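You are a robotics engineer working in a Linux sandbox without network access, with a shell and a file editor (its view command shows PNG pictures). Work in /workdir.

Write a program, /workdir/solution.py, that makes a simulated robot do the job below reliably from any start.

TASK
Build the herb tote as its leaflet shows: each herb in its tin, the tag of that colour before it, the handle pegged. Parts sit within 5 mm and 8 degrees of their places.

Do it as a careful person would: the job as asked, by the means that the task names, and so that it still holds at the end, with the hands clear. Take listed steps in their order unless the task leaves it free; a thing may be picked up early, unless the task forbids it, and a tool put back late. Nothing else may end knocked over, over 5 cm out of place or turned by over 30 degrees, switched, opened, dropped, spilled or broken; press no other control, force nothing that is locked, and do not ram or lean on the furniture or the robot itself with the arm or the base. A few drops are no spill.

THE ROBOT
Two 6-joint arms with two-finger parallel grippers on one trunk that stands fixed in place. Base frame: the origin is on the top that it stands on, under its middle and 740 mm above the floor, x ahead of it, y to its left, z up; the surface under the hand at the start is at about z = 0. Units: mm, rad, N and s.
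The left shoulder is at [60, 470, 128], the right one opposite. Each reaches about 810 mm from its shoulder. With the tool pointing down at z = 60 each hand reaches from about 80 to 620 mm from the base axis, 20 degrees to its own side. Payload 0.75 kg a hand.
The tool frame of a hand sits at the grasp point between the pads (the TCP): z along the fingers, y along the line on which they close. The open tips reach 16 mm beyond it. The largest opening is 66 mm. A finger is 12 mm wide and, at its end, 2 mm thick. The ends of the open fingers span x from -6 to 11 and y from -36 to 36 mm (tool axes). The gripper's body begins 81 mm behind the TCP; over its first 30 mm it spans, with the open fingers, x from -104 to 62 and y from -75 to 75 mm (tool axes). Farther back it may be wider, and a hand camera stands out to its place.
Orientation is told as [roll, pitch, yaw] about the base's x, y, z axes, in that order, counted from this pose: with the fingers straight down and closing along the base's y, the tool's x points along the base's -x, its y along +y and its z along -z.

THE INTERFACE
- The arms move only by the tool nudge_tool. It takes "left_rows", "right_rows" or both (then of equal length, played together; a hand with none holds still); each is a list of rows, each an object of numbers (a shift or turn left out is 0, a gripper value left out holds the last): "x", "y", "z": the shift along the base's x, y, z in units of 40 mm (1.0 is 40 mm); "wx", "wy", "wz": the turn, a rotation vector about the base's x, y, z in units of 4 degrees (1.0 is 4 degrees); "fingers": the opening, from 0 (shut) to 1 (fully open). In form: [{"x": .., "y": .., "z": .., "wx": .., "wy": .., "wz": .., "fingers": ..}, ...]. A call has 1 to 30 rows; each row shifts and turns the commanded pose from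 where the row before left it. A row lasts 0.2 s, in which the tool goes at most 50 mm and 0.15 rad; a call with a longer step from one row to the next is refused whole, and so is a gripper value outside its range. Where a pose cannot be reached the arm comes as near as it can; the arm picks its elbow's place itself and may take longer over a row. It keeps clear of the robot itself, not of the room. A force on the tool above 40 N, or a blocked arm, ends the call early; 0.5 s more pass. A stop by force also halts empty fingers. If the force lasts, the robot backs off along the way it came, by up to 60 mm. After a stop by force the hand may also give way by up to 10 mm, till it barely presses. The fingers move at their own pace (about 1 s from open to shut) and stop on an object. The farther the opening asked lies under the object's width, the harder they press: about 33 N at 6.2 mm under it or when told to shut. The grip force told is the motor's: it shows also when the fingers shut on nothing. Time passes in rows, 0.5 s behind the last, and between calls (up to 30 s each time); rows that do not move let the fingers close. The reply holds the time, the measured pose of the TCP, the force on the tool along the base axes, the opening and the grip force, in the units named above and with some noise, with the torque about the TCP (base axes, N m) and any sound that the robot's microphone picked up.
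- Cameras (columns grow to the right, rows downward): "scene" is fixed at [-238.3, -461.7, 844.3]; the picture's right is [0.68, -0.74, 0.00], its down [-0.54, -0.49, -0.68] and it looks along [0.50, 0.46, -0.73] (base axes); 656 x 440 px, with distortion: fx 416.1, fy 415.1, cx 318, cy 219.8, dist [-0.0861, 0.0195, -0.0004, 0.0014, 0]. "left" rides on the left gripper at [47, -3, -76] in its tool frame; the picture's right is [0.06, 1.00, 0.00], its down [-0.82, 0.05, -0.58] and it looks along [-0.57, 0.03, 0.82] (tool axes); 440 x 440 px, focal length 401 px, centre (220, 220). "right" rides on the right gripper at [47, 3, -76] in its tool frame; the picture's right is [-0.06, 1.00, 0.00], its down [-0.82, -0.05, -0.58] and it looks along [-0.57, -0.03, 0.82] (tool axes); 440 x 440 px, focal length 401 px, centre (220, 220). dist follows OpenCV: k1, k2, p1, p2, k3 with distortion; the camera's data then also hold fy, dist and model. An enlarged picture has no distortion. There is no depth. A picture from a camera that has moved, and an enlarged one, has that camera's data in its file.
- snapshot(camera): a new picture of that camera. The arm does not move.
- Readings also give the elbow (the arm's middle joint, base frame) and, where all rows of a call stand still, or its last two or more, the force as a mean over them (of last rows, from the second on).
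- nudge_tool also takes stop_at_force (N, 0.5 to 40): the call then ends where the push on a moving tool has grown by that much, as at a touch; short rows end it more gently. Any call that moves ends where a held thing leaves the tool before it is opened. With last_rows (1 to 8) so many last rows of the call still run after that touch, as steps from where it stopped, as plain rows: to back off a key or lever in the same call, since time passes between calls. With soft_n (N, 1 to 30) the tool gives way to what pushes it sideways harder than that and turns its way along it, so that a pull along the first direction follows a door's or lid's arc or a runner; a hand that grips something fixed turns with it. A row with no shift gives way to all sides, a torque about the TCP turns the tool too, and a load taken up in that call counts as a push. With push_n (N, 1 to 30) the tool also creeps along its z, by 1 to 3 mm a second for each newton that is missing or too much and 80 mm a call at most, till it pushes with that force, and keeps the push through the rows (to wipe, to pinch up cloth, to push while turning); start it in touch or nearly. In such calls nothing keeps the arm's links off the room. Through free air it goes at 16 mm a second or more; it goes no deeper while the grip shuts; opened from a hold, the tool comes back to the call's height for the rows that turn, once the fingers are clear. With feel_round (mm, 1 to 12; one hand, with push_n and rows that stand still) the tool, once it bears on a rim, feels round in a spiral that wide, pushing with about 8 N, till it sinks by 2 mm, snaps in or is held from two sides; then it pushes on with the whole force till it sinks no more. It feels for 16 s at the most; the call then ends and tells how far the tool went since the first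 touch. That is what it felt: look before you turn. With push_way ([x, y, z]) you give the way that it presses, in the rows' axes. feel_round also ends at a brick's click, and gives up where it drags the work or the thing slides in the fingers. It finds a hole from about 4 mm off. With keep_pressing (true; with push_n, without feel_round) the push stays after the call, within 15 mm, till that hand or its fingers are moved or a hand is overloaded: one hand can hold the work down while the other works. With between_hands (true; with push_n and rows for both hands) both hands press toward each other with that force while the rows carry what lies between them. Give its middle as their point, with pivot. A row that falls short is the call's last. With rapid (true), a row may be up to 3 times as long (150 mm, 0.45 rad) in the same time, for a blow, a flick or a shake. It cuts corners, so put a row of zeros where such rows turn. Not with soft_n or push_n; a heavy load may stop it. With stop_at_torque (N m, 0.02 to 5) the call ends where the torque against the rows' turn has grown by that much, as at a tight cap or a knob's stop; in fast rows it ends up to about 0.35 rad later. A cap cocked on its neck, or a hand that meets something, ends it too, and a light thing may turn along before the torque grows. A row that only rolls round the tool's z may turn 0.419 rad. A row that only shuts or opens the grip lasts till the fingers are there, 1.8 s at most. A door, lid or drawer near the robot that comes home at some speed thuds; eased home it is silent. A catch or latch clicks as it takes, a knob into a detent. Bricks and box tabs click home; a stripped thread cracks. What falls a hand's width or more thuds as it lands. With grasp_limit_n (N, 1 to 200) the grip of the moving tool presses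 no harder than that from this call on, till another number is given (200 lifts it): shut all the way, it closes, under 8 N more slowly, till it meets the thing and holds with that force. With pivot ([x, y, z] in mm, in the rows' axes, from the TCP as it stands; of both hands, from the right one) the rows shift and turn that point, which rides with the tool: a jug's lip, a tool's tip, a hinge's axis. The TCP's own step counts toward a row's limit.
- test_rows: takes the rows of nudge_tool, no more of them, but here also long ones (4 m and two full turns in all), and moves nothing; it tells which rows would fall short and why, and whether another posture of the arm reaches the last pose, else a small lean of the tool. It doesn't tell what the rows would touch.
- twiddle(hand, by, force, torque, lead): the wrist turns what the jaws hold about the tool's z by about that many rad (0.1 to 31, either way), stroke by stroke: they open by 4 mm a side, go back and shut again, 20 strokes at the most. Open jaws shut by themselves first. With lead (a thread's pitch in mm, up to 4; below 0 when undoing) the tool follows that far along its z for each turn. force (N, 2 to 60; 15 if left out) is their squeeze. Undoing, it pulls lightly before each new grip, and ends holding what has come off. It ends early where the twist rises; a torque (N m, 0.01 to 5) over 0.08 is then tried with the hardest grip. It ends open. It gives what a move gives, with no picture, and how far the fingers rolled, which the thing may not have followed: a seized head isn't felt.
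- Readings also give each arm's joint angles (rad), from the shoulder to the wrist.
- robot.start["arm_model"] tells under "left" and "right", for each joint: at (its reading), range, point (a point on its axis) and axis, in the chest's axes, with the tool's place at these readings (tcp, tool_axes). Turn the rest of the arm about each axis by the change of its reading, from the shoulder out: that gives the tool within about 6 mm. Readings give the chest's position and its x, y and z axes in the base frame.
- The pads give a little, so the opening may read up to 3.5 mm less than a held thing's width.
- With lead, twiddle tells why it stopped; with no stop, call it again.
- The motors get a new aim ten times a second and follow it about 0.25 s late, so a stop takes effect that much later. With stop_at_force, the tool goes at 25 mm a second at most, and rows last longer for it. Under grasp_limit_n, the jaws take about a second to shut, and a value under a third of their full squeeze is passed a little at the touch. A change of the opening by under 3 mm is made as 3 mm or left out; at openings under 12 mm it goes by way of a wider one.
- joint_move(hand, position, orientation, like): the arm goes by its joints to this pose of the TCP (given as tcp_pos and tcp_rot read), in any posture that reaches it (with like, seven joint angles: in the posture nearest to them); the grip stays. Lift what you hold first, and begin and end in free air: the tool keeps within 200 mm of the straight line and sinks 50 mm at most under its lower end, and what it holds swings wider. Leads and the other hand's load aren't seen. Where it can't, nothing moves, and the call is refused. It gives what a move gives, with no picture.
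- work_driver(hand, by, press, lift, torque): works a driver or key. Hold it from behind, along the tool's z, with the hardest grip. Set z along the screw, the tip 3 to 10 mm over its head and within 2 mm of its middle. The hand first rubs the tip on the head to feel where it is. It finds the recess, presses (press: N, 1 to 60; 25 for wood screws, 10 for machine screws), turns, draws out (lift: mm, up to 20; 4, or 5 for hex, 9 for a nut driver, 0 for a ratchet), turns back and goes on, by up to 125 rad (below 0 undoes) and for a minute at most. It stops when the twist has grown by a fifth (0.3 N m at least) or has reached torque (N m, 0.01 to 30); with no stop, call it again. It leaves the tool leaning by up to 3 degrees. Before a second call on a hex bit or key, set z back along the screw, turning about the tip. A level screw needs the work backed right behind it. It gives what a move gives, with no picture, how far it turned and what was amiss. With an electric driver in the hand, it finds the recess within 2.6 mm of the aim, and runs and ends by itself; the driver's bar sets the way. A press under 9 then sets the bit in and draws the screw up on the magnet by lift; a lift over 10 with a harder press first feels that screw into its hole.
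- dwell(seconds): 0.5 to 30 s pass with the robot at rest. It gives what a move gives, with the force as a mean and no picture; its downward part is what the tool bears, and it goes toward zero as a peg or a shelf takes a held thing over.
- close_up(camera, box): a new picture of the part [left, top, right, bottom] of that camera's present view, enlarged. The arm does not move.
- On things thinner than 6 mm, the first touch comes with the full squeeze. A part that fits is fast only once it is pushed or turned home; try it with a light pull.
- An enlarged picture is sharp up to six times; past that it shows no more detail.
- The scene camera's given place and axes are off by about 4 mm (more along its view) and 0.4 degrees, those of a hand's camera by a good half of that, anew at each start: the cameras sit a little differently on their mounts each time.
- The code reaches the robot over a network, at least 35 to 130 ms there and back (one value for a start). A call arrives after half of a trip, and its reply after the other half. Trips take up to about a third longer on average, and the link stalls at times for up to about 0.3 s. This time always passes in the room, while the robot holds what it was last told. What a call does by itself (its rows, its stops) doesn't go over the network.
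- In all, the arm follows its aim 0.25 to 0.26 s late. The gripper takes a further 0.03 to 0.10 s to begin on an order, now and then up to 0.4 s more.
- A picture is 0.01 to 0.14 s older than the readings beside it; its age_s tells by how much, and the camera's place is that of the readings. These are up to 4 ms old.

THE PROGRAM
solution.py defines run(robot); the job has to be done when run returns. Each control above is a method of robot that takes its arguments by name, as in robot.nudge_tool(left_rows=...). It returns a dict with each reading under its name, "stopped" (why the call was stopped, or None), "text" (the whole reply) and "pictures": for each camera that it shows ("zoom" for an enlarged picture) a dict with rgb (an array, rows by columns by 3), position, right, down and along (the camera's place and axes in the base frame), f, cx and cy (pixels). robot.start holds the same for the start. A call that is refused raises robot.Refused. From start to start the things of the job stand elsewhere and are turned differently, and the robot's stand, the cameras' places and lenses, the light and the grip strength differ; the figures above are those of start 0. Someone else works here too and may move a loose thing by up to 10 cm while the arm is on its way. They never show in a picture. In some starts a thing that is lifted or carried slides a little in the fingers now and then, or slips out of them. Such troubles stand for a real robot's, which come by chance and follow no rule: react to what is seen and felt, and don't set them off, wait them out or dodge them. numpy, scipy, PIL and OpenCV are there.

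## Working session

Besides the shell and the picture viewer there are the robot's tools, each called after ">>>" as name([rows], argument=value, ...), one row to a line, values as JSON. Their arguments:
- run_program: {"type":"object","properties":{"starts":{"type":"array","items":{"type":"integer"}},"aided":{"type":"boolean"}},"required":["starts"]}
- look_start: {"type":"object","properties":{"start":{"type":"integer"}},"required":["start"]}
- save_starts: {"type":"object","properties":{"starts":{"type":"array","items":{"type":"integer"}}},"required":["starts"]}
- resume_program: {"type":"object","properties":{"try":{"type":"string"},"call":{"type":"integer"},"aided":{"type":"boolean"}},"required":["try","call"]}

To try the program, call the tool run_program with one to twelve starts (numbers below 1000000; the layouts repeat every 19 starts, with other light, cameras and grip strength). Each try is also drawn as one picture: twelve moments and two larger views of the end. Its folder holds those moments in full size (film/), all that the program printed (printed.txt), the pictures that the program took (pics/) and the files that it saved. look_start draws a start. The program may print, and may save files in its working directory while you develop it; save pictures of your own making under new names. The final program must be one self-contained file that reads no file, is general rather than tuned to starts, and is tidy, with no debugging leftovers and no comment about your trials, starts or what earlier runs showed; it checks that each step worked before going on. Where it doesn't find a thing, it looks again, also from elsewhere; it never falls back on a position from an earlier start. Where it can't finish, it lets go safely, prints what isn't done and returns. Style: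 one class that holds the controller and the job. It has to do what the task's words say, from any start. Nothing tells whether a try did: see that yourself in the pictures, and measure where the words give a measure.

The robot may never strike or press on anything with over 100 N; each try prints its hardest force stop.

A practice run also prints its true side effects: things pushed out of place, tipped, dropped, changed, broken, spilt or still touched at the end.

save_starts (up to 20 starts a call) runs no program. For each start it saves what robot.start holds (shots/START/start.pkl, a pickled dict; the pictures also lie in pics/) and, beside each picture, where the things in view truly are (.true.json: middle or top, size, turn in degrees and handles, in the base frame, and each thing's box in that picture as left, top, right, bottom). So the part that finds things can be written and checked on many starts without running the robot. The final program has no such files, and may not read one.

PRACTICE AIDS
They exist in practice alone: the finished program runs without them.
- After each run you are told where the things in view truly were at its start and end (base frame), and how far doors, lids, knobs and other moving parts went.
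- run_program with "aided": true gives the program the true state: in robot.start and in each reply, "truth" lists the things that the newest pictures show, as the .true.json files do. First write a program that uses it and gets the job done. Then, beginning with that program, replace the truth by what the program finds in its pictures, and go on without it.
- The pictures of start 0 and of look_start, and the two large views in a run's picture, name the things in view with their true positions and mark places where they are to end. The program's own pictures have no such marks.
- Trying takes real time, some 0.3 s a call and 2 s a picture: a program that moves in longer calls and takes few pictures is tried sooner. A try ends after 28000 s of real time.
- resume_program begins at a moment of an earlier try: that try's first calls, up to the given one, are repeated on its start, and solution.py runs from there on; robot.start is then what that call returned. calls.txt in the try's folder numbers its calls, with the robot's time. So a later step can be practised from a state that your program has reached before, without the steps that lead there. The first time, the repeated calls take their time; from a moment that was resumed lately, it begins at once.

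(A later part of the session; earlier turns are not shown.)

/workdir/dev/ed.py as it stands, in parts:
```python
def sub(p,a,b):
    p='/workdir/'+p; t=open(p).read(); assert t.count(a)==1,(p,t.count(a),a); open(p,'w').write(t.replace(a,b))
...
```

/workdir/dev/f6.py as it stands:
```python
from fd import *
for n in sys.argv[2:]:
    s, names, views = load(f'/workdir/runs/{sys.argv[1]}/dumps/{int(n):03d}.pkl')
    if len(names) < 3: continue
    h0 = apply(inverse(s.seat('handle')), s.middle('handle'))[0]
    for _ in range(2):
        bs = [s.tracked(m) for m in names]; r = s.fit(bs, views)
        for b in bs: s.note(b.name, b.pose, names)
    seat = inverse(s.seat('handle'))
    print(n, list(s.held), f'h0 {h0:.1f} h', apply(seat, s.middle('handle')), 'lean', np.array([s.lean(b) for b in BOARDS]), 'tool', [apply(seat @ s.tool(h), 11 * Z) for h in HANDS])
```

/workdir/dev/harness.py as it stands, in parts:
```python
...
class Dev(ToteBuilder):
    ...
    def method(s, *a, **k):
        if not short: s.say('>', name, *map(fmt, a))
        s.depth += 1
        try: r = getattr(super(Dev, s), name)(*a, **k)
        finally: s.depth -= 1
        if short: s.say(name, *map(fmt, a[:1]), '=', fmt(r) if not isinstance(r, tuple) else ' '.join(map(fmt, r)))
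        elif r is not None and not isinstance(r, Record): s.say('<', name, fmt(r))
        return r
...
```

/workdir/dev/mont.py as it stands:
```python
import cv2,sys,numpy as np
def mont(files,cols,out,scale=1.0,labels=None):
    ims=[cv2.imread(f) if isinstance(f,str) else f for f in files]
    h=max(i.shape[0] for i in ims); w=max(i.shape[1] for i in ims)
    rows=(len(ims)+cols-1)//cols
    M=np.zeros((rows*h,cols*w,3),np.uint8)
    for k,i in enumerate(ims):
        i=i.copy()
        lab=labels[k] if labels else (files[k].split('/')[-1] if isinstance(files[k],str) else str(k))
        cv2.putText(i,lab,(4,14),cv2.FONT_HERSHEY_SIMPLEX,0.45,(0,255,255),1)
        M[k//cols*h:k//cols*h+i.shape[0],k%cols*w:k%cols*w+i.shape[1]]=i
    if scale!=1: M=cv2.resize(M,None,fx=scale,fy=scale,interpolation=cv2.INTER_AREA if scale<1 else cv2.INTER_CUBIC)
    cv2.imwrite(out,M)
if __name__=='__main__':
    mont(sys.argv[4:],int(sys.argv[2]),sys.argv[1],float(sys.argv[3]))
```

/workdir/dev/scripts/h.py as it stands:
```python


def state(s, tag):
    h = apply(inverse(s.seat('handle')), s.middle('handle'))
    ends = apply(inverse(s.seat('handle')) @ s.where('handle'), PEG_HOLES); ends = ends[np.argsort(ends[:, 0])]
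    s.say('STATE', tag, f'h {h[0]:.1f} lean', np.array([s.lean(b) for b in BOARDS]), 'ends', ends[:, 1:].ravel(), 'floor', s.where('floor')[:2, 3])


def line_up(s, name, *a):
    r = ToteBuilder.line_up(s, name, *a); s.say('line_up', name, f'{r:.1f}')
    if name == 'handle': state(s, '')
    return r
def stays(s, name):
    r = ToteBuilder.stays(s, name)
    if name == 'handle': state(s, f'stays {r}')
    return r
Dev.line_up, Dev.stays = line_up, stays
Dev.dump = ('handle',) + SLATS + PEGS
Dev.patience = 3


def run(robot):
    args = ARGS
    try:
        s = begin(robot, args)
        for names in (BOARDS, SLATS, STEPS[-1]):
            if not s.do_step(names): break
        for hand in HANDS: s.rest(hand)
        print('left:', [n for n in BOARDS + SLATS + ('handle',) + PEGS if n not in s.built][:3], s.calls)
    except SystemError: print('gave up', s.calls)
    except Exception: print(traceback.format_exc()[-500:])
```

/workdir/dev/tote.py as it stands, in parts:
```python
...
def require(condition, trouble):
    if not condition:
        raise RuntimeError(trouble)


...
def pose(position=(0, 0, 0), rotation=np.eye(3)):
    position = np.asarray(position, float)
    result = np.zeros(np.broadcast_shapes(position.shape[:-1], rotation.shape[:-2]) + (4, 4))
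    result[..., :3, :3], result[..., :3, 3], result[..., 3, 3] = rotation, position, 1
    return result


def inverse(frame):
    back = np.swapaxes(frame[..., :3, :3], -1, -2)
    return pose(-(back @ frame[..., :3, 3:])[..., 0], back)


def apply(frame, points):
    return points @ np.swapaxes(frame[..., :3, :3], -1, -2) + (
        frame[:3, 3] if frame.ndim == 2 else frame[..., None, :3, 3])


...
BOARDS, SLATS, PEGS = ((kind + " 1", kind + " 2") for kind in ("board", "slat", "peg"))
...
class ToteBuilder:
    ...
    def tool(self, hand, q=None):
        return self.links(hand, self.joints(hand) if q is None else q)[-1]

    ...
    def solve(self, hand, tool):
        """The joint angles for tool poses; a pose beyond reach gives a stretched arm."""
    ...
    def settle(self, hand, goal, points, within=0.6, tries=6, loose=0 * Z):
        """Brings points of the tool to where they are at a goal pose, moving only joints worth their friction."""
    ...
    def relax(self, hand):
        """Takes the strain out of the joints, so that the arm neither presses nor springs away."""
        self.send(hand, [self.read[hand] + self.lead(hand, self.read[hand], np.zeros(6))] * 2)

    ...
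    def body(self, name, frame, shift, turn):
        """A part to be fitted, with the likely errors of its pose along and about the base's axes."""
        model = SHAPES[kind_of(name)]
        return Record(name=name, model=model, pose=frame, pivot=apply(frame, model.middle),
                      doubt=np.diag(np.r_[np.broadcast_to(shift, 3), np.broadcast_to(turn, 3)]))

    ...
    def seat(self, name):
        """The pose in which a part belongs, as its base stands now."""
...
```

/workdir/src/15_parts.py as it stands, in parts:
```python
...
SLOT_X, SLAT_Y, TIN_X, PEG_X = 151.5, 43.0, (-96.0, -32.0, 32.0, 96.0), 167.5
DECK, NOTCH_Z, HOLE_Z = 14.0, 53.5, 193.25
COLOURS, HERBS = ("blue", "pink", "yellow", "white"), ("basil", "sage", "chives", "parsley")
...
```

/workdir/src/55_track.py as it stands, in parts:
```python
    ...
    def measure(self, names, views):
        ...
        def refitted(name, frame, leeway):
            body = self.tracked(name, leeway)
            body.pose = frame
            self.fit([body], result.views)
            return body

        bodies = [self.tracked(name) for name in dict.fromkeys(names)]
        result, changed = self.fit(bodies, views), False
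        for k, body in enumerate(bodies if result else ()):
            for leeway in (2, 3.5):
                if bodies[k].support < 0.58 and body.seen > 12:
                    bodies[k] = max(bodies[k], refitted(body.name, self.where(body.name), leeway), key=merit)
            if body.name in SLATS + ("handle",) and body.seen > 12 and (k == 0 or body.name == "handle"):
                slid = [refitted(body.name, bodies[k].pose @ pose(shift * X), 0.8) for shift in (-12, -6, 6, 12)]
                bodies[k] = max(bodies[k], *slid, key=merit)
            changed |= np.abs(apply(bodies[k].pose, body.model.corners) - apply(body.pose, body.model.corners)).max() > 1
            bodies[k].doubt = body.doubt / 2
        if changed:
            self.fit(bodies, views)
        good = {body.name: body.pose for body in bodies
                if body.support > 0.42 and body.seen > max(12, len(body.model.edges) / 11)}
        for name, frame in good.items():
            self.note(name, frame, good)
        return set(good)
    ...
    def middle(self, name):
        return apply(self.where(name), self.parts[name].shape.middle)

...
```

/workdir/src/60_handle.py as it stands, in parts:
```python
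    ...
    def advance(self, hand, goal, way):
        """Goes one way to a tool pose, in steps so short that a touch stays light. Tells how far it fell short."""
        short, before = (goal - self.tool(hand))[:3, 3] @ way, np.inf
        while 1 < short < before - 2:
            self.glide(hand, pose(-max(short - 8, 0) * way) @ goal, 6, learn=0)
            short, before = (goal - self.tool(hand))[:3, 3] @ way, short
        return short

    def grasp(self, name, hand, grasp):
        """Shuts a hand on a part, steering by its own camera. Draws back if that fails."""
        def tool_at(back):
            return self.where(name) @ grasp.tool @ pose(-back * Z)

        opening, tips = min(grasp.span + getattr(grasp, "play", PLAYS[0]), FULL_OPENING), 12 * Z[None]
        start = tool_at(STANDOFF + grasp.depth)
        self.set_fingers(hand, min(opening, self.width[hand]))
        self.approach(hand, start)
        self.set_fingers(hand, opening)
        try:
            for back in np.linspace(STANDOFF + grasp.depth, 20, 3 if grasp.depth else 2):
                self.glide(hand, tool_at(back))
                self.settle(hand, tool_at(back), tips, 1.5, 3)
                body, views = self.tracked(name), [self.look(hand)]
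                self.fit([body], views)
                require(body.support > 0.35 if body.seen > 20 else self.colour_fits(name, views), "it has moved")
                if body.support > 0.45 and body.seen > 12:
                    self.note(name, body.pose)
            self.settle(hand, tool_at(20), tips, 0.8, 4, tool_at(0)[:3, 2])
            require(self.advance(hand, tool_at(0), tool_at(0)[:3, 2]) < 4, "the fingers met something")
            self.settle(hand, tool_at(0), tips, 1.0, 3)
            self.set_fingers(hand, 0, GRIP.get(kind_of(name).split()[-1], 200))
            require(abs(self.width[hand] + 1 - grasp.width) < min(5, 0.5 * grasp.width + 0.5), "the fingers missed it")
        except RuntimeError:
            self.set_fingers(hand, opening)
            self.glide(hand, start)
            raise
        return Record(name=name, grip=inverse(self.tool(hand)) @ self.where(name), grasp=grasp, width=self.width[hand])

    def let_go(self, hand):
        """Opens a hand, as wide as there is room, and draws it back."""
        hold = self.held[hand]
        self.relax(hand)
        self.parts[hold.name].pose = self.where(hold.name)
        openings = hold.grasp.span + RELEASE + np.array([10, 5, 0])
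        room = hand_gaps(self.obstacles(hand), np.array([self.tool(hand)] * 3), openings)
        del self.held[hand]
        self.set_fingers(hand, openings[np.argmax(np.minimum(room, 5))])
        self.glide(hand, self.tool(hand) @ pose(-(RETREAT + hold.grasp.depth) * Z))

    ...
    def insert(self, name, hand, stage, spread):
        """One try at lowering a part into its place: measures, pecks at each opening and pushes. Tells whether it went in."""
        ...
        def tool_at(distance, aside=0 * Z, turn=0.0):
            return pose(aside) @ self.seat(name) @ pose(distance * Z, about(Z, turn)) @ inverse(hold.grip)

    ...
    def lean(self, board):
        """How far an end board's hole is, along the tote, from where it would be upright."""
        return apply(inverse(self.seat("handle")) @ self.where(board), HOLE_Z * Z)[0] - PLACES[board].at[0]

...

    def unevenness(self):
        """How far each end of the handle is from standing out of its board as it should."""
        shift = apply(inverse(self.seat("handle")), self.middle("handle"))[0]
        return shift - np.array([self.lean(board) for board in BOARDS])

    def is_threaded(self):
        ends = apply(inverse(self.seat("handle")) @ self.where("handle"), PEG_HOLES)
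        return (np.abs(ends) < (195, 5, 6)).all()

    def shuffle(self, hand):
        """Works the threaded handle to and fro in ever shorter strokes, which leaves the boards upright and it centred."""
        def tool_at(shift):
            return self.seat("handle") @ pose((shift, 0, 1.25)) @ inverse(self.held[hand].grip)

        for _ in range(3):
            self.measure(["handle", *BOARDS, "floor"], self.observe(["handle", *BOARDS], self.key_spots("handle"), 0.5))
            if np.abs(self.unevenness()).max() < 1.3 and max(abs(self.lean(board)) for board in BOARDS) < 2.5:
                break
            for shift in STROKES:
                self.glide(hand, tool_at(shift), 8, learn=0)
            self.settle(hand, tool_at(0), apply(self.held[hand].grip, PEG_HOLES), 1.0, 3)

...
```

```bash
cd /workdir; cat dev/ed.py; python3 - <<'EOF'
import sys; sys.path.insert(0,'dev')
from ed import *
sub('src/55_track.py', '''                slid = [refitted(body.name, bodies[k].pose @ pose(shift * X), 0.8) for shift in (-12, -6, 6, 12)]
                bodies[k] = max(bodies[k], *slid, key=merit)
''', '''                slid = max((refitted(body.name, bodies[k].pose @ pose(shift * X), 0.8) for shift in (0, -12, -6, 6, 12)),
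                           key=merit)
                if np.linalg.norm(slid.pose[:3, 3] - bodies[k].pose[:3, 3]) > 3.5:
                    bodies[k] = slid
''')
method('src/60_handle.py', 'unevenness', '''    def peg_room(self):
        """The lesser of the gaps that the pegs' heads will have to the boards."""
        shift = apply(inverse(self.seat("handle")), self.middle("handle"))[0]
        return HEAD_GAP + min(self.lean(BOARDS[0]) - shift, shift - self.lean(BOARDS[1]))
''')
sub('src/60_handle.py', '''            if np.abs(self.unevenness()).max() < 1.3 and max(abs(self.lean(board)) for board in BOARDS) < 2.5:
                break
''', '''            shift = apply(inverse(self.seat("handle")), self.middle("handle"))[0]
            if abs(shift) < 1.2 and self.peg_room() > 1.7 and max(abs(self.lean(board)) for board in BOARDS) < 3.5:
                break
''')
sub('src/60_handle.py', '''        self.relax(hand)
        self.parts[hold.name].pose''', '''        if hold.name != "handle" or not self.is_threaded():
            self.relax(hand)
        self.parts[hold.name].pose''')
sub('src/15_parts.py', 'DECK, NOTCH_Z, HOLE_Z = 14.0, 53.5, 193.25', 'DECK, NOTCH_Z, HOLE_Z, HEAD_GAP = 14.0, 53.5, 193.25, 3.0')
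EOF
grep -n "unevenness" src/* dev/scripts/* dev/harness.py; grep -nE -B12 -A6 "TROUBLE" runs/023_start35/log.txt | cut -c1-220 | head -40;  grep -nE -B12 -A3 "TROUBLE" runs/023_start27/log.txt | cut -c1-220 | head -50
```

```text
def sub(p,a,b):
    p='/workdir/'+p; t=open(p).read(); assert t.count(a)==1,(p,t.count(a),a); open(p,'w').write(t.replace(a,b))
def method(p,name,new):
    """replace a whole method (or top-level def) by new text"""
    import re
    p='/workdir/'+p; t=open(p).read(); m=re.search(r'^( *)def '+name+r'\(',t,re.M); assert m,(p,name)
    ind=m.group(1); e=re.search(r'\n\n+'+ind+r'(def |@|# ---)|\n\n+\S',t[m.start():]); end=m.start()+e.start()+1 if e else len(t)
    open(p,'w').write(t[:m.start()]+new.lstrip('\n')+t[end:])
src/70_job.py:39:        room_for_pegs = name != "handle" or set(PEGS) <= set(self.built) or np.abs(self.unevenness()).max() < 2.2
22- 130   41  find white tag = True
23- 130   42  find peg 1 = True
24- 130   42  find peg 2 = True
25- 130   43  CHECKPOINT stock 130
26- 130   43  > locate board 1
27- 135   43   fit#1 sll [board 1 s0.63 n470 d[ 0.5 -0.1  0.3 -0.1  0.  -0. ]]
28- 135   43  misfit board 1 = 318.10 0.00
29- 135   43  plan board 1 (1.1, ['left w12 at[  0.  -0. 159.] z[ 0. -0. -1.]'])
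30- 135   43  > pick board 1 left 
31- 136   43   fingers left 28.0 -> 28.1 0.1
32- 136   44   travel failed left [0.33, 0.26, 1.21, 0.0, 1.67, 0.33] clear [25.  8.]
33- 136   45   travel failed left [0.33, 0.26, 1.21, 0.0, 1.67, 0.33] clear [25.  8.]
34: 136   45  TROUBLE board 1 no free way was found
35- 136   45  > locate board 2
36- 138   45   fit#2 sl [board 2 s0.62 n343 d[-0.1  0.3  0.6 -0.1 -0.2 -0.1]]
37- 138   45  misfit board 2 = 529.15 0.01
38- 138   45  plan board 2 (1.0, ['left w12 at[  0.   3. 160.] z[ 0.   0.5 -0.9]'])
39- 138   45  > pick board 2 left 
40- 142   45   settle left = 1.31
100- 259   48  > locate slat 1
101- 269   48   fit#19 srrrr [slat 1 s0.67 n673 d[-2.1  0.1 -1.3 -0.1  0.3 -0.2]]
102- 269   49  misfit slat 1 = 146.45 0.52
103- 269   50  plan slat 1 (0.8, ['left w8 at[ 0.  0. 29.] z[ 0.2  0.  -1. ]'])
104- 269   50  > pick slat 1 left 
105- 270   50   fingers left 24.0 -> 23.5 0.1
106- 276   50   settle left = 0.45
107- 277   50   fit#20 l [slat 1 s0.87 n99 d[ 1.1 -0.3  0.8 -0.2 -0.   0.1]]
108- 281   50   settle left = 1.43
109- 282   50   fit#21 l [slat 1 s0.87 n110 d[ 0.  -0.1  0.2 -0.1  0.1  0. ]]
110- 282   50   settle left = 0.36
111- 286   50   advance short 4.5 err [ 0.3 -1.2  4.8 -0.2 -0.2 -0.1] F [ 6.4 -9.3 -1.7] w 23.5
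112: 287   50  TROUBLE slat 1 the fingers met something
113- 287   50  > locate slat 2
114- 290   50   JOINTS right [0.932, -0.518, 0.0, 2.351, 0.44, 0.714, 0.422] [0.87, -0.522, 2.357, 0.486, 0.738, 0.341]
115- 291   50   JOINTS right [0.934, -0.518, 0.0, 2.353, 0.44, 0.712, 0.422] [0.871, -0.522, 2.358, 0.486, 0.736, 0.341]
--
458-1057  151   fit#107 slrl [handle s0.71 n648 d[ 0.8  0.1  0.2 -0.  -0.1  0. ]] [board 1 s0.65 n497 d[-0.1 -0.  -0.1 -0.   0.   0. ]] [board 2 s0.67 n339 d[-0.1 -0.  -0.2 -0.   0.  -0. ]] [floor s0.73 n319 d[-0.1 -0.  
459-1057  151   misfit handle = 2.82 0.02
460-1057  151  < is_home False
461-1057  151  STATE stays False h 2.7 lean [0.5 0.9] ends [-0.7  1.1 -0.2  0.2] floor [192.1   9.7]
462-1057  151  > locate handle
463-1060  151   fit#108 slr [handle s0.71 n520 d[-0.4 -0.1 -0.4  0.1 -0.1 -0. ]]
464-1060  152  misfit handle = 2.74 0.02
465-1060  152  > is_home handle
466-1063  152   fit#109 slr [handle s0.70 n523 d[ 0.4  0.3  0.2  0.1 -0.2  0. ]] [board 1 s0.63 n395 d[-0.3  0.3 -0.  -0.1 -0.  -0.2]] [board 2 s0.67 n343 d[-0.2  0.1 -0.4 -0.   0.  -0. ]] [floor s0.74 n304 d[-0.2  0.2 -
467-1063  153   misfit handle = 3.40 0.03
468-1063  153  < is_home False
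469-1063  153  STATE stays False h 3.2 lean [0.1 0.8] ends [-1.3  0.5 -0.8  0.2] floor [191.9   9.9]
470:1063  153  TROUBLE handle it did not come to rest in its place
471-1063  153  > locate handle
472-1066  153   fit#110 slr [handle s0.72 n520 d[-0.3  0.2 -0.1  0.1 -0.1 -0. ]]
473-1066  154  misfit handle = 3.12 0.03
```

```bash
cd /workdir; cat src/25_world.py src/30_camera.py; cat src/00_head.py | sed -n 1,60p
```

```text
    # ---------------------------------------------------------------- the world as solids

    def arm_solids(self, hand, q=None, opening=None):
        frames = self.links(hand, self.joints(hand) if q is None else q)
        return ([(hand, frames[link], solid) for link, solid in ARM_SOLIDS if link < 5]
                + hand_solids(frames[5], self.width[hand] if opening is None else opening))

    @staticmethod
    def fixed_solids():
        return ([("trunk", np.eye(4), solid) for solid in TRUNK]
                + [("foot", pose(SHOULDER[hand] * [1, 1, 0]), solid) for hand in HANDS for solid in FOOT])

    def part_solids(self, without=()):
        return [(name, self.where(name), solid) for name, part in self.parts.items()
                if name not in without for solid in part.shape.solids]

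    def where(self, name):
        for hand, hold in self.held.items():
            if hold.name == name:
                return self.tool(hand) @ hold.grip
        return self.parts[name].pose

    def obstacles(self, hand, without=(), other_arm=True):
        """All that this arm has to keep clear of, apart from what it holds."""
        without = list(without) + ([self.held[hand].name] if hand in self.held else [])
        room = [("room", np.eye(4), solid) for solid in [TABLE] + self.room]
        return gather(self.part_solids(without) + self.fixed_solids() + room
                      + (self.arm_solids(OTHER[hand]) if other_arm else []))

    def load(self, hand):
        hold = self.held.get(hand)
        return apply(hold.grip, self.parts[hold.name].shape.dots) if hold else None

    def clearance(self, hand, q, world, balls, enough=25.0):
        """The least gap of the arm, at each set of joint angles, to the world and to itself."""
        frames = self.links(hand, np.atleast_2d(q))
        near = apply(frames[5], balls[:, :3])
        arm = [(apply(frames[link], part[:, :3]), part[:, 3] + 4) for link, part in ARM_BALLS[2:] if link < 5]
        points = np.concatenate([near] + [at for at, _ in arm], 1)
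        gap = gaps(world, points, np.concatenate([balls[:, 3]] + [radius for _, radius in arm]), enough)
        for link, length, radius in ((1, 300, 42), (2, 235, 30)):
            local = apply(inverse(frames[link]), near)
            local[..., 2] -= np.clip(local[..., 2], 0, length)
            gap = np.minimum(gap, 3 * ((np.linalg.norm(local, axis=-1) - balls[:, 3]).min(1) - radius + 4))
        return gap

    def route(self, hand, goal, world, balls):
        """Joint waypoints to a goal through free air, or None. Trees grow from both ends, ever closer to things."""
        reach = SWING + 0.6 * max(0.0, np.linalg.norm(balls[:, :3], axis=1).max() - 150)
        ends = np.array([self.joints(hand), goal])
        at_ends, margin = self.clearance(hand, ends, world, balls), 18.0

        def free_share(a, b):
            """How much of each straight way between two postures is free."""
            a, b = np.broadcast_arrays(a, b)
            counts, done = np.ceil(np.abs(b - a) @ reach / 18 + 1e-6), np.zeros(len(a))
            rows = np.arange(len(a))
            while len(rows):
                shares = np.minimum((done[rows, None] + np.arange(1, 7)) / counts[rows, None], 1)
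                q = (a[rows, None] + shares[..., None] * (b - a)[rows, None]).reshape(-1, 6)
                needed = np.minimum(margin, (at_ends - 1 + 0.08 * np.abs(q[:, None] - ends) @ reach).min(1))
                steps = (self.clearance(hand, q, world, balls, margin + 1) > needed).reshape(-1, 6).cumprod(1).sum(1)
                done[rows] += steps
                rows = rows[(steps == 6) & (done[rows] < counts[rows])]
            return np.minimum(done / counts, 1)

        def grow(tree, targets):
            """Extends a tree toward targets. Gives the new nodes' numbers and how far each got."""
            near = np.linalg.norm((tree.nodes - targets[:, None]) * reach, axis=-1).argmin(1)
            shares = free_share(tree.nodes[near], targets)[:, None]
            tree.nodes = np.vstack([tree.nodes, tree.nodes[near] + shares * (targets - tree.nodes[near])])
            tree.parents += list(near)
            return np.arange(-len(targets), 0) + len(tree.nodes), shares[:, 0]

        def branch(tree, node):
            return [tree.nodes[node]] + (branch(tree, tree.parents[node]) if node else [])

        def shortened(path):
            path, kept = np.vstack([np.linspace(a, b, 3)[:2] for a, b in zip(path, path[1:])] + [path[-1]]), [0]
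            while kept[-1] < len(path) - 1:
                whole = np.flatnonzero(free_share(path[kept[-1]], path[kept[-1] + 1:]) == 1)
                kept.append(kept[-1] + 1 + whole.max(initial=0))
            return path[kept]

        trees = [Record(nodes=end[None], parents=[0]) for end in ends]
        if free_share(ends[:1], ends[1:]) == 1:
            return ends[1:]
        for turn in range(90):
            tree, other, margin = trees[turn % 2], trees[1 - turn % 2], max(8.0, min(18.0, 21 - turn / 3))
            q = tree.nodes[self.random.integers(len(tree.nodes), size=30)]
            shifted = pose(self.random.normal(size=(15, 3)) * 45 + 35 * Z) @ self.tool(hand, q[:15]) @ pose(-15 * Z)
            q = np.vstack([self.solve(hand, shifted), q[15:] + self.random.normal(size=(15, 6)) * 45 / np.maximum(reach, 130)])
            q = self.random.permutation(q[self.leeway(hand, q) > 0.03])[:16]
            fresh, shares = grow(tree, q)
            fresh = fresh[np.argsort(-shares)[:8]]
            met, shares = grow(other, tree.nodes[fresh])
            if (shares == 1).any():
                path = branch(tree, fresh[shares.argmax()])[::-1] + branch(other, met[shares.argmax()])[1:]
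                return shortened(shortened(path[::2 * (turn % 2) - 1])[::-1])[1:]
        return None

    def travel(self, hand, goal):
        """Goes to a set of joint angles through free air, slower where it is tight. Tells whether it got there."""
        world, balls = self.obstacles(hand), hand_balls(self.width[hand], self.load(hand))
        path = self.route(hand, goal, world, balls)
        if path is None:
            return False
        path = np.vstack([np.linspace(a, b, int(np.abs(b - a) @ SWING / 30) + 2)[1:]
                          for a, b in zip([self.joints(hand), *path], path)])
        gap = np.pad(self.clearance(hand, path, world, balls), 2, "edge")
        return self.follow(hand, path, np.clip(1.7 * np.min([gap[k:k + len(path)] for k in range(5)], 0), 14, 40))
    # ---------------------------------------------------------------- cameras

    @staticmethod
    def given_pose(picture):
        axes = np.array([picture["right"], picture["down"], picture["along"]], float).T
        return pose(picture["position"], Rotation.from_matrix(axes).as_matrix())

    def place_view(self, view):
        """Works out where the camera truly was."""
        view.tool = view.given
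        if view.camera in HANDS:
            view.tool = self.tool(view.camera, self.motors(view.camera, view.told[view.camera]) + self.offset[view.camera])
        view.pose = view.tool @ self.mount[view.camera]

    def look(self, camera, window=None):
        """A picture without distortion: all that the camera sees, or an enlarged window of it."""
        height, width = self.lens[camera]["rgb"].shape[:2]
        window = [0, 0, width, height] if window is None else [int(round(edge)) for edge in window]
        picture = self.call("close_up", camera=camera, box=window)["pictures"]["zoom"]
        if camera in HANDS:
            self.told[camera] = self.given_pose(picture) @ inverse(self.given_mount[camera])
            self.read[camera] = self.motors(camera, self.told[camera])
        return self.view_of(camera, picture)

    def view_of(self, camera, picture):
        """A picture's lens, with the camera and the arms as they stand now."""
        view = Record(camera=camera, rgb=np.ascontiguousarray(picture["rgb"], np.uint8), focal=picture["f"],
                      size=np.array(picture["rgb"].shape[1::-1]), centre=np.array([picture["cx"], picture["cy"]]) - 0.5,
                      given=self.given_pose(picture), told=dict(self.told), width=dict(self.width))
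        self.place_view(view)
        return view

    def look_at(self, camera, points, border=1.08):
        """An enlarged picture round some points, or None where the camera can't have them in view."""
        whole = self.view_of(camera, self.lens[camera])
        pixels, size = self.project(whole, points), whole.size
        if ((pixels > 0) & (pixels < size)).all(1).mean() < 0.1:
            return None
        low, high = np.clip(pixels.min(0), 0, size), np.clip(pixels.max(0), 0, size)
        half = size / 2 * np.clip(((high - low) / size).max() * border, 1 / 6, 1)
        middle = np.clip((low + high) / 2, half, size - half)
        return self.look(camera, np.r_[middle - half, middle + half])

    @staticmethod
    def project(view, points):
        local = (points - view.pose[:3, 3]) @ view.pose[:3, :3]
        return local[..., :2] / np.maximum(local[..., 2:], 1.0) * view.focal + view.centre

    @staticmethod
    def rays(view, pixels):
        return np.c_[(pixels - view.centre) / view.focal, np.ones(len(pixels))] @ view.pose[:3, :3].T

    def aiming(self, hand, eyes, targets, rolls):
        """Joint angles that put the hand's camera at the eyes, facing the targets."""
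        along = unit(np.asarray(targets, float) - eyes)
        outward = unit((eyes - SHOULDER[hand]) * [1, 1, 0])
        right = unit(np.cross(-outward - Z, along))
        axes = np.stack([right, np.cross(along, right), along], -1) @ about(Z, rolls)
        return self.solve(hand, pose(eyes, axes) @ inverse(self.mount[hand]))

    def vantages(self, hand, target, near, far, count=5000):
        """Free postures in which the hand's camera faces a spot."""
        ways = unit(self.random.normal(size=(count, 3)))
        ways[:, 2] = np.abs(ways[:, 2])
        eyes = target + ways * self.random.uniform(near, far, (count, 1))
        q = self.aiming(hand, eyes, target, self.random.uniform(-np.pi, np.pi, count))
        q = q[(self.leeway(hand, q) > 0.1) & (q[:, 4] > 0.55) & (np.abs(q[:, 0] + 0.3 * SIDE[hand]) < 1.6)][:160]
        return q[self.clearance(hand, q, self.obstacles(hand), hand_balls(FULL_OPENING), 36) > 35] if len(q) else q

"""Builds the herb tote with two arms, from camera pictures and joint readings.

Lengths are in mm and angles in rad. Poses are 4 x 4 matrices in the base frame.
"""
import functools
import itertools
from types import SimpleNamespace as Record

import cv2
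import numpy as np
from scipy.spatial import ConvexHull
from scipy.spatial.transform import Rotation

HANDS = ("left", "right")
OTHER = {"left": "right", "right": "left"}
SIDE = {"left": 1.0, "right": -1.0}
X, Y, Z = np.eye(3)

SHOULDER = {hand: np.array([60.0, 470.0 * SIDE[hand], 128.0]) for hand in HANDS}
UPPER_ARM, FOREARM, HAND_LENGTH = np.array([59.55, 0.0, 300.0]), 300.0, 199.8
JOINT_LOW = np.array([-2.6, -1.6, 0.42, -2.98, 0.16, -2.98])
JOINT_HIGH = np.array([2.6, 1.18, 2.85, 2.98, 2.15, 2.98])
FULL_OPENING, TIP = 66.0, 17.0
SWING = np.array([400, 400, 320, 110, 200, 50])  # about how many mm a radian of each joint moves the hand

# A soft joint rests SAG * load behind its aim, give or take PLAY + PLAY_GAIN * |load|.
SAG = np.array([0.0, -2.6, -2.4, -11.0, -7.0, 0.0]) * 1e-3
PLAY = np.array([2.3, 3.8, 4.5, 2.8, 3.0, 2.8]) * 1e-3
PLAY_GAIN = np.array([0.0, 1.4, 0.4, 0.0, 0.0, 0.0]) * 1e-3

REST = {hand: np.array([0.3 * SIDE[hand], -0.5, 1.6, 0.0, 1.7, 0.0]) for hand in HANDS}
# Where the left camera goes to survey its half of the table (x, y, z), and the spot that it faces (x, y).
SURVEY = np.array([(200, 560, 430, 480, 380), (230, 420, 430, 330, 650), (180, 330, 430, 430, 80),
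                   (380, 100, 420, 380, 420), (330, 60, 430, 400, 20), (130, 60, 420, 140, 0),
                   (130, 220, 430, 130, 200), (300, 260, 450, 300, 260), (470, 300, 440, 600, 280),
                   (480, 470, 430, 620, 500), (420, 420, 450, 180, 340), (330, 480, 450, 330, 480),
                   (400, 660, 430, 470, 680), (170, 640, 430, 180, 640), (290, 230, 400, 70, 300)], float)
AIM_DOUBT = 0.002  # how far a camera's aim may still be off after calibration
LEAFLET_ZONE, LEAFLET_FACING = np.array([590.0, 70.0, 130.0]), np.array([-0.866, 0.0, 0.5])


def require(condition, trouble):
    if not condition:
        raise RuntimeError(trouble)


def unit(v):
    return v / np.maximum(np.linalg.norm(v, axis=-1, keepdims=True), 1e-12)


def joined(records):
    return Record(**{key: np.concatenate([vars(record)[key] for record in records]) for key in vars(records[0])})


def chosen_rows(record, rows):
    return Record(**{key: value[rows] for key, value in vars(record).items()})


def skew(v):
    x, y, z = np.moveaxis(np.asarray(v, float), -1, 0)
```

```bash
cd /workdir; python3 - <<'EOF'
import sys; sys.path.insert(0,'dev')
from ed import *
method('src/60_handle.py', 'peg_room', '''    def handle_shift(self):
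        return apply(inverse(self.seat("handle")), self.middle("handle"))[0]

    def peg_room(self):
        """The least gap that the head of a peg yet to go in will have to its board."""
        extras = [side * (self.handle_shift() - self.lean(board)) for side, board in zip((-1, 1), BOARDS)]
        return HEAD_GAP + min((extra for extra, peg in zip(extras, PEGS) if peg not in self.built), default=0)
''')
sub('src/60_handle.py', '''            shift = apply(inverse(self.seat("handle")), self.middle("handle"))[0]
            if abs(shift) < 1.2 and self.peg_room() > 1.7 and max(abs(self.lean(board)) for board in BOARDS) < 3.5:
''', '''            if abs(self.handle_shift()) < 1.2 and self.peg_room() > 1.7 and max(map(abs, map(self.lean, BOARDS))) < 3.5:
''')
sub('src/70_job.py', '''        room_for_pegs = name != "handle" or set(PEGS) <= set(self.built) or np.abs(self.unevenness()).max() < 2.2
        return shift < 3.8 and turn < 0.1 and room_for_pegs
''', '''        return shift < 3.8 and turn < 0.1 and (name != "handle" or self.peg_room() > 0.6)
''')
sub('src/60_handle.py', '''            require(self.advance(hand, tool_at(0), tool_at(0)[:3, 2]) < 4, "the fingers met something")
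            self.settle(hand, tool_at(0), tips, 1.0, 3)
''', '''            require(self.advance(hand, tool_at(0), tool_at(0)[:3, 2]) < 7 and self.settle(hand, tool_at(0), tips, 1.0, 3) < 4,
                    "the fingers met something")
''')
sub('src/25_world.py', '''            q = np.vstack([self.solve(hand, shifted),''', '''            shifted[:2] = pose(50 * Z) @ self.tool(hand, q[0]), self.tool(hand, q[1]) @ pose(-50 * Z)
            q = np.vstack([self.solve(hand, shifted),''')
EOF
python3 dev/build.py; cat dev/p2.py; cat dev/s2.py; ls runs/*/ck_stock.pkl | tr '\n' ' '; ls dev/cache | head -50 | tr '\n' ' '
```

```text
# offline dry run of the whole job: plans and routes, no pictures
from ds import *
import os
def desc(hand,g,P):
    T=P@g.tool; return f"{hand[0]} w{g.width:.0f} at{apply(g.tool,np.array([2.5,0,11])).round().astype(int).tolist()} t{np.degrees(np.arccos(-T[2,2])):.0f}".replace(', ',',')
def setup(n):
    s,*_=cal(n); s.parts,s.room=pickle.load(open(f'/workdir/dev/cache/stock{n}.pkl','rb'))
    if not any(r.corners[:,2].max()>1000 for r in s.room): s.room.append(s.wall)
    for k,p in s.parts.items(): p.shape=SHAPES[kind_of(k)]
    for h in HANDS: s.read[h]=REST[h]-s.offset[h]
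    return s
def go(s,h,T):
    q=T if T.ndim==1 else s.solve(h,T); t=time.time(); p=s.route(h,q,s.obstacles(h),hand_balls(s.width[h],s.load(h))); assert p is None or np.allclose(p[-1],q); s.pl.append(0 if p is None else (np.abs(np.diff(np.vstack([s.joints(h),p]),axis=0))@SWING).sum()/(np.abs(q-s.joints(h))@SWING+1e-9)); s.read[h]=q-s.offset[h]; s.rt.append(time.time()-t); return p is not None
def jump(s,h,T): s.read[h]=s.solve(h,T)-s.offset[h]
def dry(s,name,c,goal):
    bad=''
    for k,(h,g) in enumerate(c.steps):
        if k:
            gv=OTHER[h]; F=c.meetings[k-1]
            if F is None: return bad+'M'
            bad+='m'*(not go(s,gv,F@inverse(s.held[gv].grip)))
        s.width[h]=min(66,g.width+getattr(g,'play',16)); T=s.where(name)@g.tool
        bad+='g'*(not go(s,h,T@pose(-(STANDOFF+g.depth)*Z))); jump(s,h,T); s.width[h]=g.width
        if k:
            s.parts[name].pose=s.where(name); del s.held[gv]; jump(s,gv,s.tool(gv)@pose(-RETREAT*Z))
        s.held[h]=Record(name=name,grip=inverse(g.tool),grasp=g)
        if k: bad+='r'*(not go(s,gv,REST[gv]))
        else: jump(s,h,pose(LIFT*Z)@T)
    cost,(w,t)=s.placings(h,name,s.present_grasp(h),goal); mv=goal.ways[w[0]].moves; T=goal.seats[t[0]]@g.tool; s.way_no=w[0]
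    bad+='p'*(not go(s,h,mv[0]@T)); del s.held[h]; s.parts[name].pose=goal.seats[t[0]]; jump(s,h,mv[-1]@T@pose(-(RETREAT+g.depth)*Z)); s.width[h]=g.width+RELEASE
    return bad+'b'*(not go(s,h,REST[h]))
if __name__=='__main__':
  only=os.environ.get('ONLY')
  for n in FULL[int(sys.argv[1])::2] if int(sys.argv[1])<2 else map(int,sys.argv[1:]):
    s=setup(n); row=[]; s.rt=[0]; s.pl=[1]
    for name in PLACES:
        if name not in s.parts: s.parts[name]=Record(shape=SHAPES[kind_of(name)],pose=s.seat(name)); row.append('   -  '); continue
        if not only or any(o in name for o in only.split(',')):
            t=time.time(); G=s.goal(name); c=s.plan(name,G); t=time.time()-t; P=s.where(name); bad=dry(s,name,c,G) if c else ''; s.held={}
            for h in HANDS: s.read[h]=REST[h]-s.offset[h]
            row.append(f"{c.cost:3.0f}{'abc'[len(c.steps)-1]}{bad.upper():2s}" if c else ' None ')
            if int(sys.argv[1])>1: print(n,f'{name:10s} {t:.1f}s',c and (round(float(c.cost),1),bad,s.way_no,[desc(h,g,P if k==0 else s.seat(name)) for k,(h,g) in enumerate(c.steps)]),flush=True)
        s.parts[name].pose=s.seat(name); s.built.append(name)
    print(f'{n:2d}',''.join(row),f'route max {max(s.rt):.1f} sum {sum(s.rt):.0f} detour {np.mean(s.pl):.1f} {max(s.pl):.1f}',flush=True)
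from ds import *
from s1 import ortho
def stock(n):
    s,table,leaf,scene=cal(n); V=table+scene; t=time.time(); miss=[]
    s.locate_floor(V)
    for name in SEARCH_ORDER:
        carried = {"stand": "board", "rack": "slat"}.get(name)
        spots = [s.middle(other) for other in s.parts if kind_of(other) == carried]
        if not s.find(name, V, np.mean(spots, 0) if spots else None, 50): miss.append(name)
    s.room=[s.leaflet,s.wall]+OUTSKIRTS; B=s.strangers(V); s.room+=B
    im=ortho(s,table)
    for b in B: cv2.polylines(im,[cv2.convexHull(np.int32(np.c_[760-b.corners[:,1],730-b.corners[:,0]]/1.5))],True,(0,0,255),2)
    cv2.imwrite(f'/tmp/o{n}.png',im)
    old=pickle.load(open(f'/workdir/dev/cache/parts{n}.pkl','rb'))
    far=[k for k in s.parts if k in old and min(np.linalg.norm(s.middle(k)-apply(P,s.parts[k].shape.middle)) for j,P in old.items() if kind_of(j)==kind_of(k))>7]
    pickle.dump((s.parts,s.room),open(f'/workdir/dev/cache/stock{n}.pkl','wb'))
    print(n,round(time.time()-t),'missing',miss,'differ',far,[b.corners.mean(0)[:2].round().astype(int).tolist() for b in B if -450<b.corners[:,1].mean()<640],flush=True)
if __name__=='__main__':
  for n in FULL[int(sys.argv[1])::2] if int(sys.argv[1])<2 else map(int,sys.argv[1:]): stock(n)
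runs/018_start21/ck_stock.pkl runs/018_start22/ck_stock.pkl runs/018_start27/ck_stock.pkl runs/018_start32/ck_stock.pkl runs/019_start22/ck_stock.pkl runs/019_start27/ck_stock.pkl runs/019_start31/ck_stock.pkl runs/019_start36/ck_stock.pkl runs/020_start21/ck_stock.pkl runs/020_start22/ck_stock.pkl runs/020_start24/ck_stock.pkl runs/020_start27/ck_stock.pkl runs/020_start29/ck_stock.pkl runs/020_start31/ck_stock.pkl runs/020_start33/ck_stock.pkl runs/020_start36/ck_stock.pkl runs/021_start23/ck_stock.pkl runs/021_start25/ck_stock.pkl runs/021_start26/ck_stock.pkl runs/021_start29/ck_stock.pkl runs/021_start31/ck_stock.pkl runs/021_start36/ck_stock.pkl runs/023_start21/ck_stock.pkl runs/023_start23/ck_stock.pkl runs/023_start25/ck_stock.pkl runs/023_start26/ck_stock.pkl runs/023_start27/ck_stock.pkl runs/023_start29/ck_stock.pkl runs/023_start31/ck_stock.pkl runs/023_start32/ck_stock.pkl runs/023_start35/ck_stock.pkl runs/023_start36/ck_stock.pkl cal21.pkl cal22.pkl cal23.pkl cal26.pkl cal27.pkl cal28.pkl cal29.pkl cal30.pkl cal31.pkl cal32.pkl cal33.pkl cal34.pkl cal35.pkl cal36.pkl cal37.pkl cal38.pkl cal39.pkl cal44.pkl cal5.pkl parts21.pkl parts22.pkl parts23.pkl parts27.pkl parts28.pkl parts29.pkl parts30.pkl parts31.pkl parts32.pkl parts33.pkl parts34.pkl parts35.pkl parts36.pkl parts37.pkl parts38.pkl parts39.pkl parts44.pkl parts5.pkl stock21.pkl stock22.pkl stock23.pkl stock27.pkl stock28.pkl stock29.pkl stock30.pkl stock31.pkl stock32.pkl stock33.pkl stock34.pkl stock35.pkl stock36.pkl 
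```

```bash
cd /workdir; cat src/18_grasps.py; sed -n 60,110p src/00_head.py
```

```text
# -------------------------------------------------------------------- the ways to hold a part

def pinch(points, axis, width, bite, cost=0.0, round_one=False):
    """Tool poses, in a part's frame, that close along an axis on these points, the tips `bite` beyond them."""
    side = np.cross(axis, Z if axis[2] == 0 else X)
    turns = about(axis, np.radians(np.arange(0, 360, 15 if round_one else 10))) @ np.c_[side, axis, np.cross(side, axis)]
    turns = about(Z, np.radians(np.arange(0, 360, 15)))[:, None] @ turns if round_one else [turns, turns * [-1, -1, 1]]
    tools = np.vstack([pose(point, np.reshape(turns, (-1, 3, 3))) @ pose((-2.5, 0, bite - TIP)) for point in points])
    return Record(tool=tools, width=np.full(len(tools), float(width)), cost=np.full(len(tools), cost))


def hand_balls(opening, load=None):
    """The gripper, and the dots of what it carries, as balls in the tool's frame."""
    fingers = FINGER_DOTS + opening / 2 * Y
    dots = np.vstack([fingers, fingers * [1, -1, 1]] + ([] if load is None else [load]))
    return np.vstack([np.c_[dots, np.zeros(len(dots))], HAND_BALLS + [0, 0, 0, 2]])


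def hand_solids(tool, opening):
    fingers = [tool @ pose(side * min(opening, FULL_OPENING) / 2 * Y, np.diag([1, side, 1])) for side in (1, -1)]
    return ([(None, tool, solid) for link, solid in ARM_SOLIDS if link == 5]
            + [(None, finger, solid) for finger in fingers for solid in FINGER])


def hand_gaps(world, tools, openings, enough=12.0):
    """The least distance of the gripper from a world, for each tool pose with its opening."""
    result = np.zeros(len(tools))
    for opening in np.unique(openings):
        balls, chosen = hand_balls(min(opening, FULL_OPENING)), openings == opening
        result[chosen] = gaps(world, apply(tools[chosen], balls[:, :3]), balls[:, 3], enough)
    return result


@functools.cache
def grasps_of(kind):
    """All grasps of a part that the gripper can take without touching it elsewhere.

    On their way the fingers have to clear a span, over a depth: more than the width where leaves are in between.
    """
    grasps = joined(PINCHES[kind.split()[-1]])
    grasps.span = np.maximum(grasps.width, 50.0 * (kind in HERBS))
    grasps.depth = np.full(len(grasps.width), 50.0 * (kind in HERBS))
    for back, wider, least in ((0, 1, -1), (0, 10, 1.5), (3, 10, 1.5), (8, 10, 1.5), (20, 10, 1.5), (STANDOFF, 66, 4)):
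        gap = hand_gaps(SHAPES[kind].bulk, grasps.tool @ pose(-back * Z), grasps.span + wider, 5)
        grasps = chosen_rows(grasps, gap > least)
    return grasps


STANDOFF, RETREAT, LIFT, HOVER = 55.0, 45.0, 40.0, 14.0
PLAYS, RELEASE = (16.0, 8.0), 6.0  # how much wider than a part the fingers open to take it, and to let it go
LEAVES_GIVE = 4.0  # a potted herb yields so far to a finger that brushes it
HANDOVER, STOPOVER = 4.0, 8.0  # their costs, against those of awkward postures and narrow gaps
PINCHES = {
    "holder": [pinch([8 * Z], X, 8.8, 5), pinch([(x, 0, 8) for x in (-64, 64)], X, 8.8, 5, 3)],
    "board": [pinch([211 * Z], X, 12, 7, 0.5), pinch([165 * Z], X, 12, 12), pinch([120 * Z], X, 12, 8, 0.5),
              pinch([202 * Z], Y, 42, 9, 1)],
    "tin": [pinch([68 * Z, 50 * Z], Y, 52, 9, round_one=True), pinch([25 * Z], Y, 52, 9, 1, True)],
    "slat": [pinch([(x, 0, 30)], Y, 8, bite, abs(x) / 20 + 1.5 * (bite < 6))
             for x in (-64, -8, 0, 8, 64) for bite in (4, 7)] + [pinch([(x, 0, 17) for x in (-70, 0, 70)], Z, 34, 2, 2)],
    "handle": [pinch([(x, 0, 0)], axis, width, 6, abs(x) / 30) for x in (-70, -35, 0, 35, 70)
               for axis, width in ((Y, 18), (Z, 14))],
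    "peg": [pinch([33 * Z], Y, 14, 6, round_one=True), pinch([34.5 * Z], Y, 14, 4, 1, True), pinch([26 * Z], Y, 14, 5, 1, True),
            pinch([12 * Z], Y, 6.9, 5, 2, True)],
    "tag": [pinch([(0, -1.5, z) for z in (-12, 0, 12)], X, 44, 6), pinch([(0, -1.5, 13.5), (0, -1.5, -14)], Y, 3, 4.5, 1),
            pinch([(x, -1.5, z) for x in (-17, 17) for z in (-8, 11)], Y, 3, 4, 2),
            pinch([(x, -1.5, 0) for x in (-13, 0, 13)], Z, 38, 6, 0.5), pinch([(0, 11, -2)], X, 24, 5, 1)]}
PINCHES.update(dict.fromkeys(HERBS, [pinch([67 * Z], Y, 43.5, 7, round_one=True), pinch([56 * Z], Y, 43, 8, 0.5, True),
                                     pinch([28 * Z], Y, 41, 8, 1, True)]))
GRIP = {"tin": 20, **dict.fromkeys(HERBS, 13)}  # the squeeze in N for what is soft
    x, y, z = np.moveaxis(np.asarray(v, float), -1, 0)
    zero = np.zeros_like(x)
    return np.stack([zero, -z, y, z, zero, -x, -y, x, zero], -1).reshape(x.shape + (3, 3))


def spin(vector):
    """The rotation matrices of rotation vectors."""
    angle = np.maximum(np.linalg.norm(vector, axis=-1), 1e-12)[..., None, None]
    cross = skew(vector) / angle
    return np.eye(3) + np.sin(angle) * cross + (1 - np.cos(angle)) * cross @ cross


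def about(axis, angle):
    return spin(np.multiply.outer(angle, axis))


def spin_of(rotation):
    return Rotation.from_matrix(rotation).as_rotvec()


def pose(position=(0, 0, 0), rotation=np.eye(3)):
    position = np.asarray(position, float)
    result = np.zeros(np.broadcast_shapes(position.shape[:-1], rotation.shape[:-2]) + (4, 4))
    result[..., :3, :3], result[..., :3, 3], result[..., 3, 3] = rotation, position, 1
    return result


def inverse(frame):
    back = np.swapaxes(frame[..., :3, :3], -1, -2)
    return pose(-(back @ frame[..., :3, 3:])[..., 0], back)


def apply(frame, points):
    return points @ np.swapaxes(frame[..., :3, :3], -1, -2) + (
        frame[:3, 3] if frame.ndim == 2 else frame[..., None, :3, 3])


def moved(frame, step):
    """A pose shifted by step[:3] and turned about its own origin by step[3:], in base axes."""
    return pose(frame[..., :3, 3] + step[..., :3], spin(step[..., 3:]) @ frame[..., :3, :3])


def step_between(start, end):
    turn = spin_of(end[..., :3, :3] @ np.swapaxes(start[..., :3, :3], -1, -2))
    return np.concatenate([end[..., :3, 3] - start[..., :3, 3], turn], -1)
```

```bash
cd /workdir/dev; export OMP_NUM_THREADS=1; grep -n FULL ds.py | head -3; (python3 p2.py 0 > /tmp/p0.txt 2>&1 &  python3 p2.py 1 > /tmp/p1.txt 2>&1; wait); echo "    hold  brd1  brd2  blue  pink  yell  whit  basi  sage  chiv  pars  sla1  sla2  tagb  tagp  tagy  tagw  hand  peg1  peg2"; sort /tmp/p0.txt /tmp/p1.txt | cut -c1-170
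```

```text
5:FULL=[5,21,22,23,27,28]+list(range(29,40))+[44]
    hold  brd1  brd2  blue  pink  yell  whit  basi  sage  chiv  pars  sla1  sla2  tagb  tagp  tagy  tagw  hand  peg1  peg2
 5   9a    1a    2a    1a    1a    1a   10a    2a    2a    2a    7a   12a   11b    4a    3a    7b    7b    1a    3a    6a   route max 0.4 sum 5 detour 1.1 2.0
21  12a    1a    2a    1a    1a    1a    1a    2a    2a    2a    2a   13a   11b    8b    6b    7b    7b    1a    4a   None  route max 0.3 sum 4 detour 1.1 1.7
22   6a    1a    2a    1a    1a    1a    1a    2a    2a    2a    3a   11b   10b    7b    7b    7b    7b    1a    3a   10a   route max 1.1 sum 5 detour 1.1 2.0
23  10a    1a    2a    1a    1a    1a    1a    2a    2a    2a    6a   12a   10b    8b    2a    8b   18b    1a    3a    6a   route max 0.5 sum 5 detour 1.1 2.1
27   6a    1a    2a    1a    1a    1a    1a    2a    2a    2a    2a   12a   10b    7b    6b    7b    3a    1a    3a    7a   route max 0.4 sum 5 detour 1.1 1.8
28  16a    1aGB  1a    1a    1a    4a    1a    7a    2a   11a    4a   12b   11b   14c   14c   16c   14c   None   3a    5a   route max 0.8 sum 7 detour 1.1 2.1
29   9a    1a    2a    1a    1a    1a    1a    2a    2a    2a    2a   13a   11b    4a    7b    6b    7b    1a    3a   18a   route max 0.3 sum 4 detour 1.1 1.9
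30   5a    1a    2a    1a    1a    1a    1a    3a    2a    2a    6a   25a   10b    9b    7b    7b    7b    1a    3a    7a   route max 0.6 sum 5 detour 1.1 2.1
31   7a    1a    2a    1a    1a    1a    1a    2a    2a    2a    2a   12a   11b    7b    7b    7b    7b    1a    3a    7a   route max 0.3 sum 4 detour 1.1 2.2
32   4a    1a    2a    1a    1a    1a    1a    2a    2a    2a    2a   10b   10b    7b    6b    7b    7b    1a    3a   18a   route max 0.5 sum 4 detour 1.1 1.7
33  11a    1a    2a    1a    1a    1a    5a    2a    2a    2a    6a   12b   10b    3a    4a    8b    6b    1a    3a    6a   route max 1.9 sum 7 detour 1.1 1.6
34  10a    1a    2a    1a    1a    1a    1a    2a    2a    2a    5a   11b   10b    5a    8b    7b    7b    3a    3a    6a   route max 1.6 sum 7 detour 1.1 2.7
35   5a    1aGB  1a    2a    1a   None   4a   23b    2a   None   2a   12a   10b   15c   13c    2a    3a    1a    3a    5a   route max 0.8 sum 6 detour 1.0 2.3
36   7a    1a    2a    1a    1a    1a    1a    2a    2a    2a    4a   23a   11b    7b    6b    7b    7b    2a    3a   18a   route max 0.4 sum 4 detour 1.1 1.7
37  None   1a    2a    1a    1a    1a    1a    2a    2a    2a    2a   10b   10b    7b    9b    8b    4a    1a    3a    8a   route max 0.4 sum 4 detour 1.1 1.4
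38   9a    1a    2a    1a    1a    1a     -    2a    2a    2a    6a   11b   11b    9b    7b    7b    8b    2a    3a    5a   route max 0.2 sum 4 detour 1.1 1.6
39   9a    1a    2a    1a    1a    1a    1a    2a    2a    2a    6a   12b   11b    3a    7b   11b    7b    1a    3a    6a   route max 1.3 sum 5 detour 1.1 1.8
44   7a    1a    2a    1a    1a    1a    1a    2a    2a    2a    3a   None  11b    8b    3a    3a    6b    1a    3a   18a   route max 0.4 sum 5 detour 1.1 1.7
```

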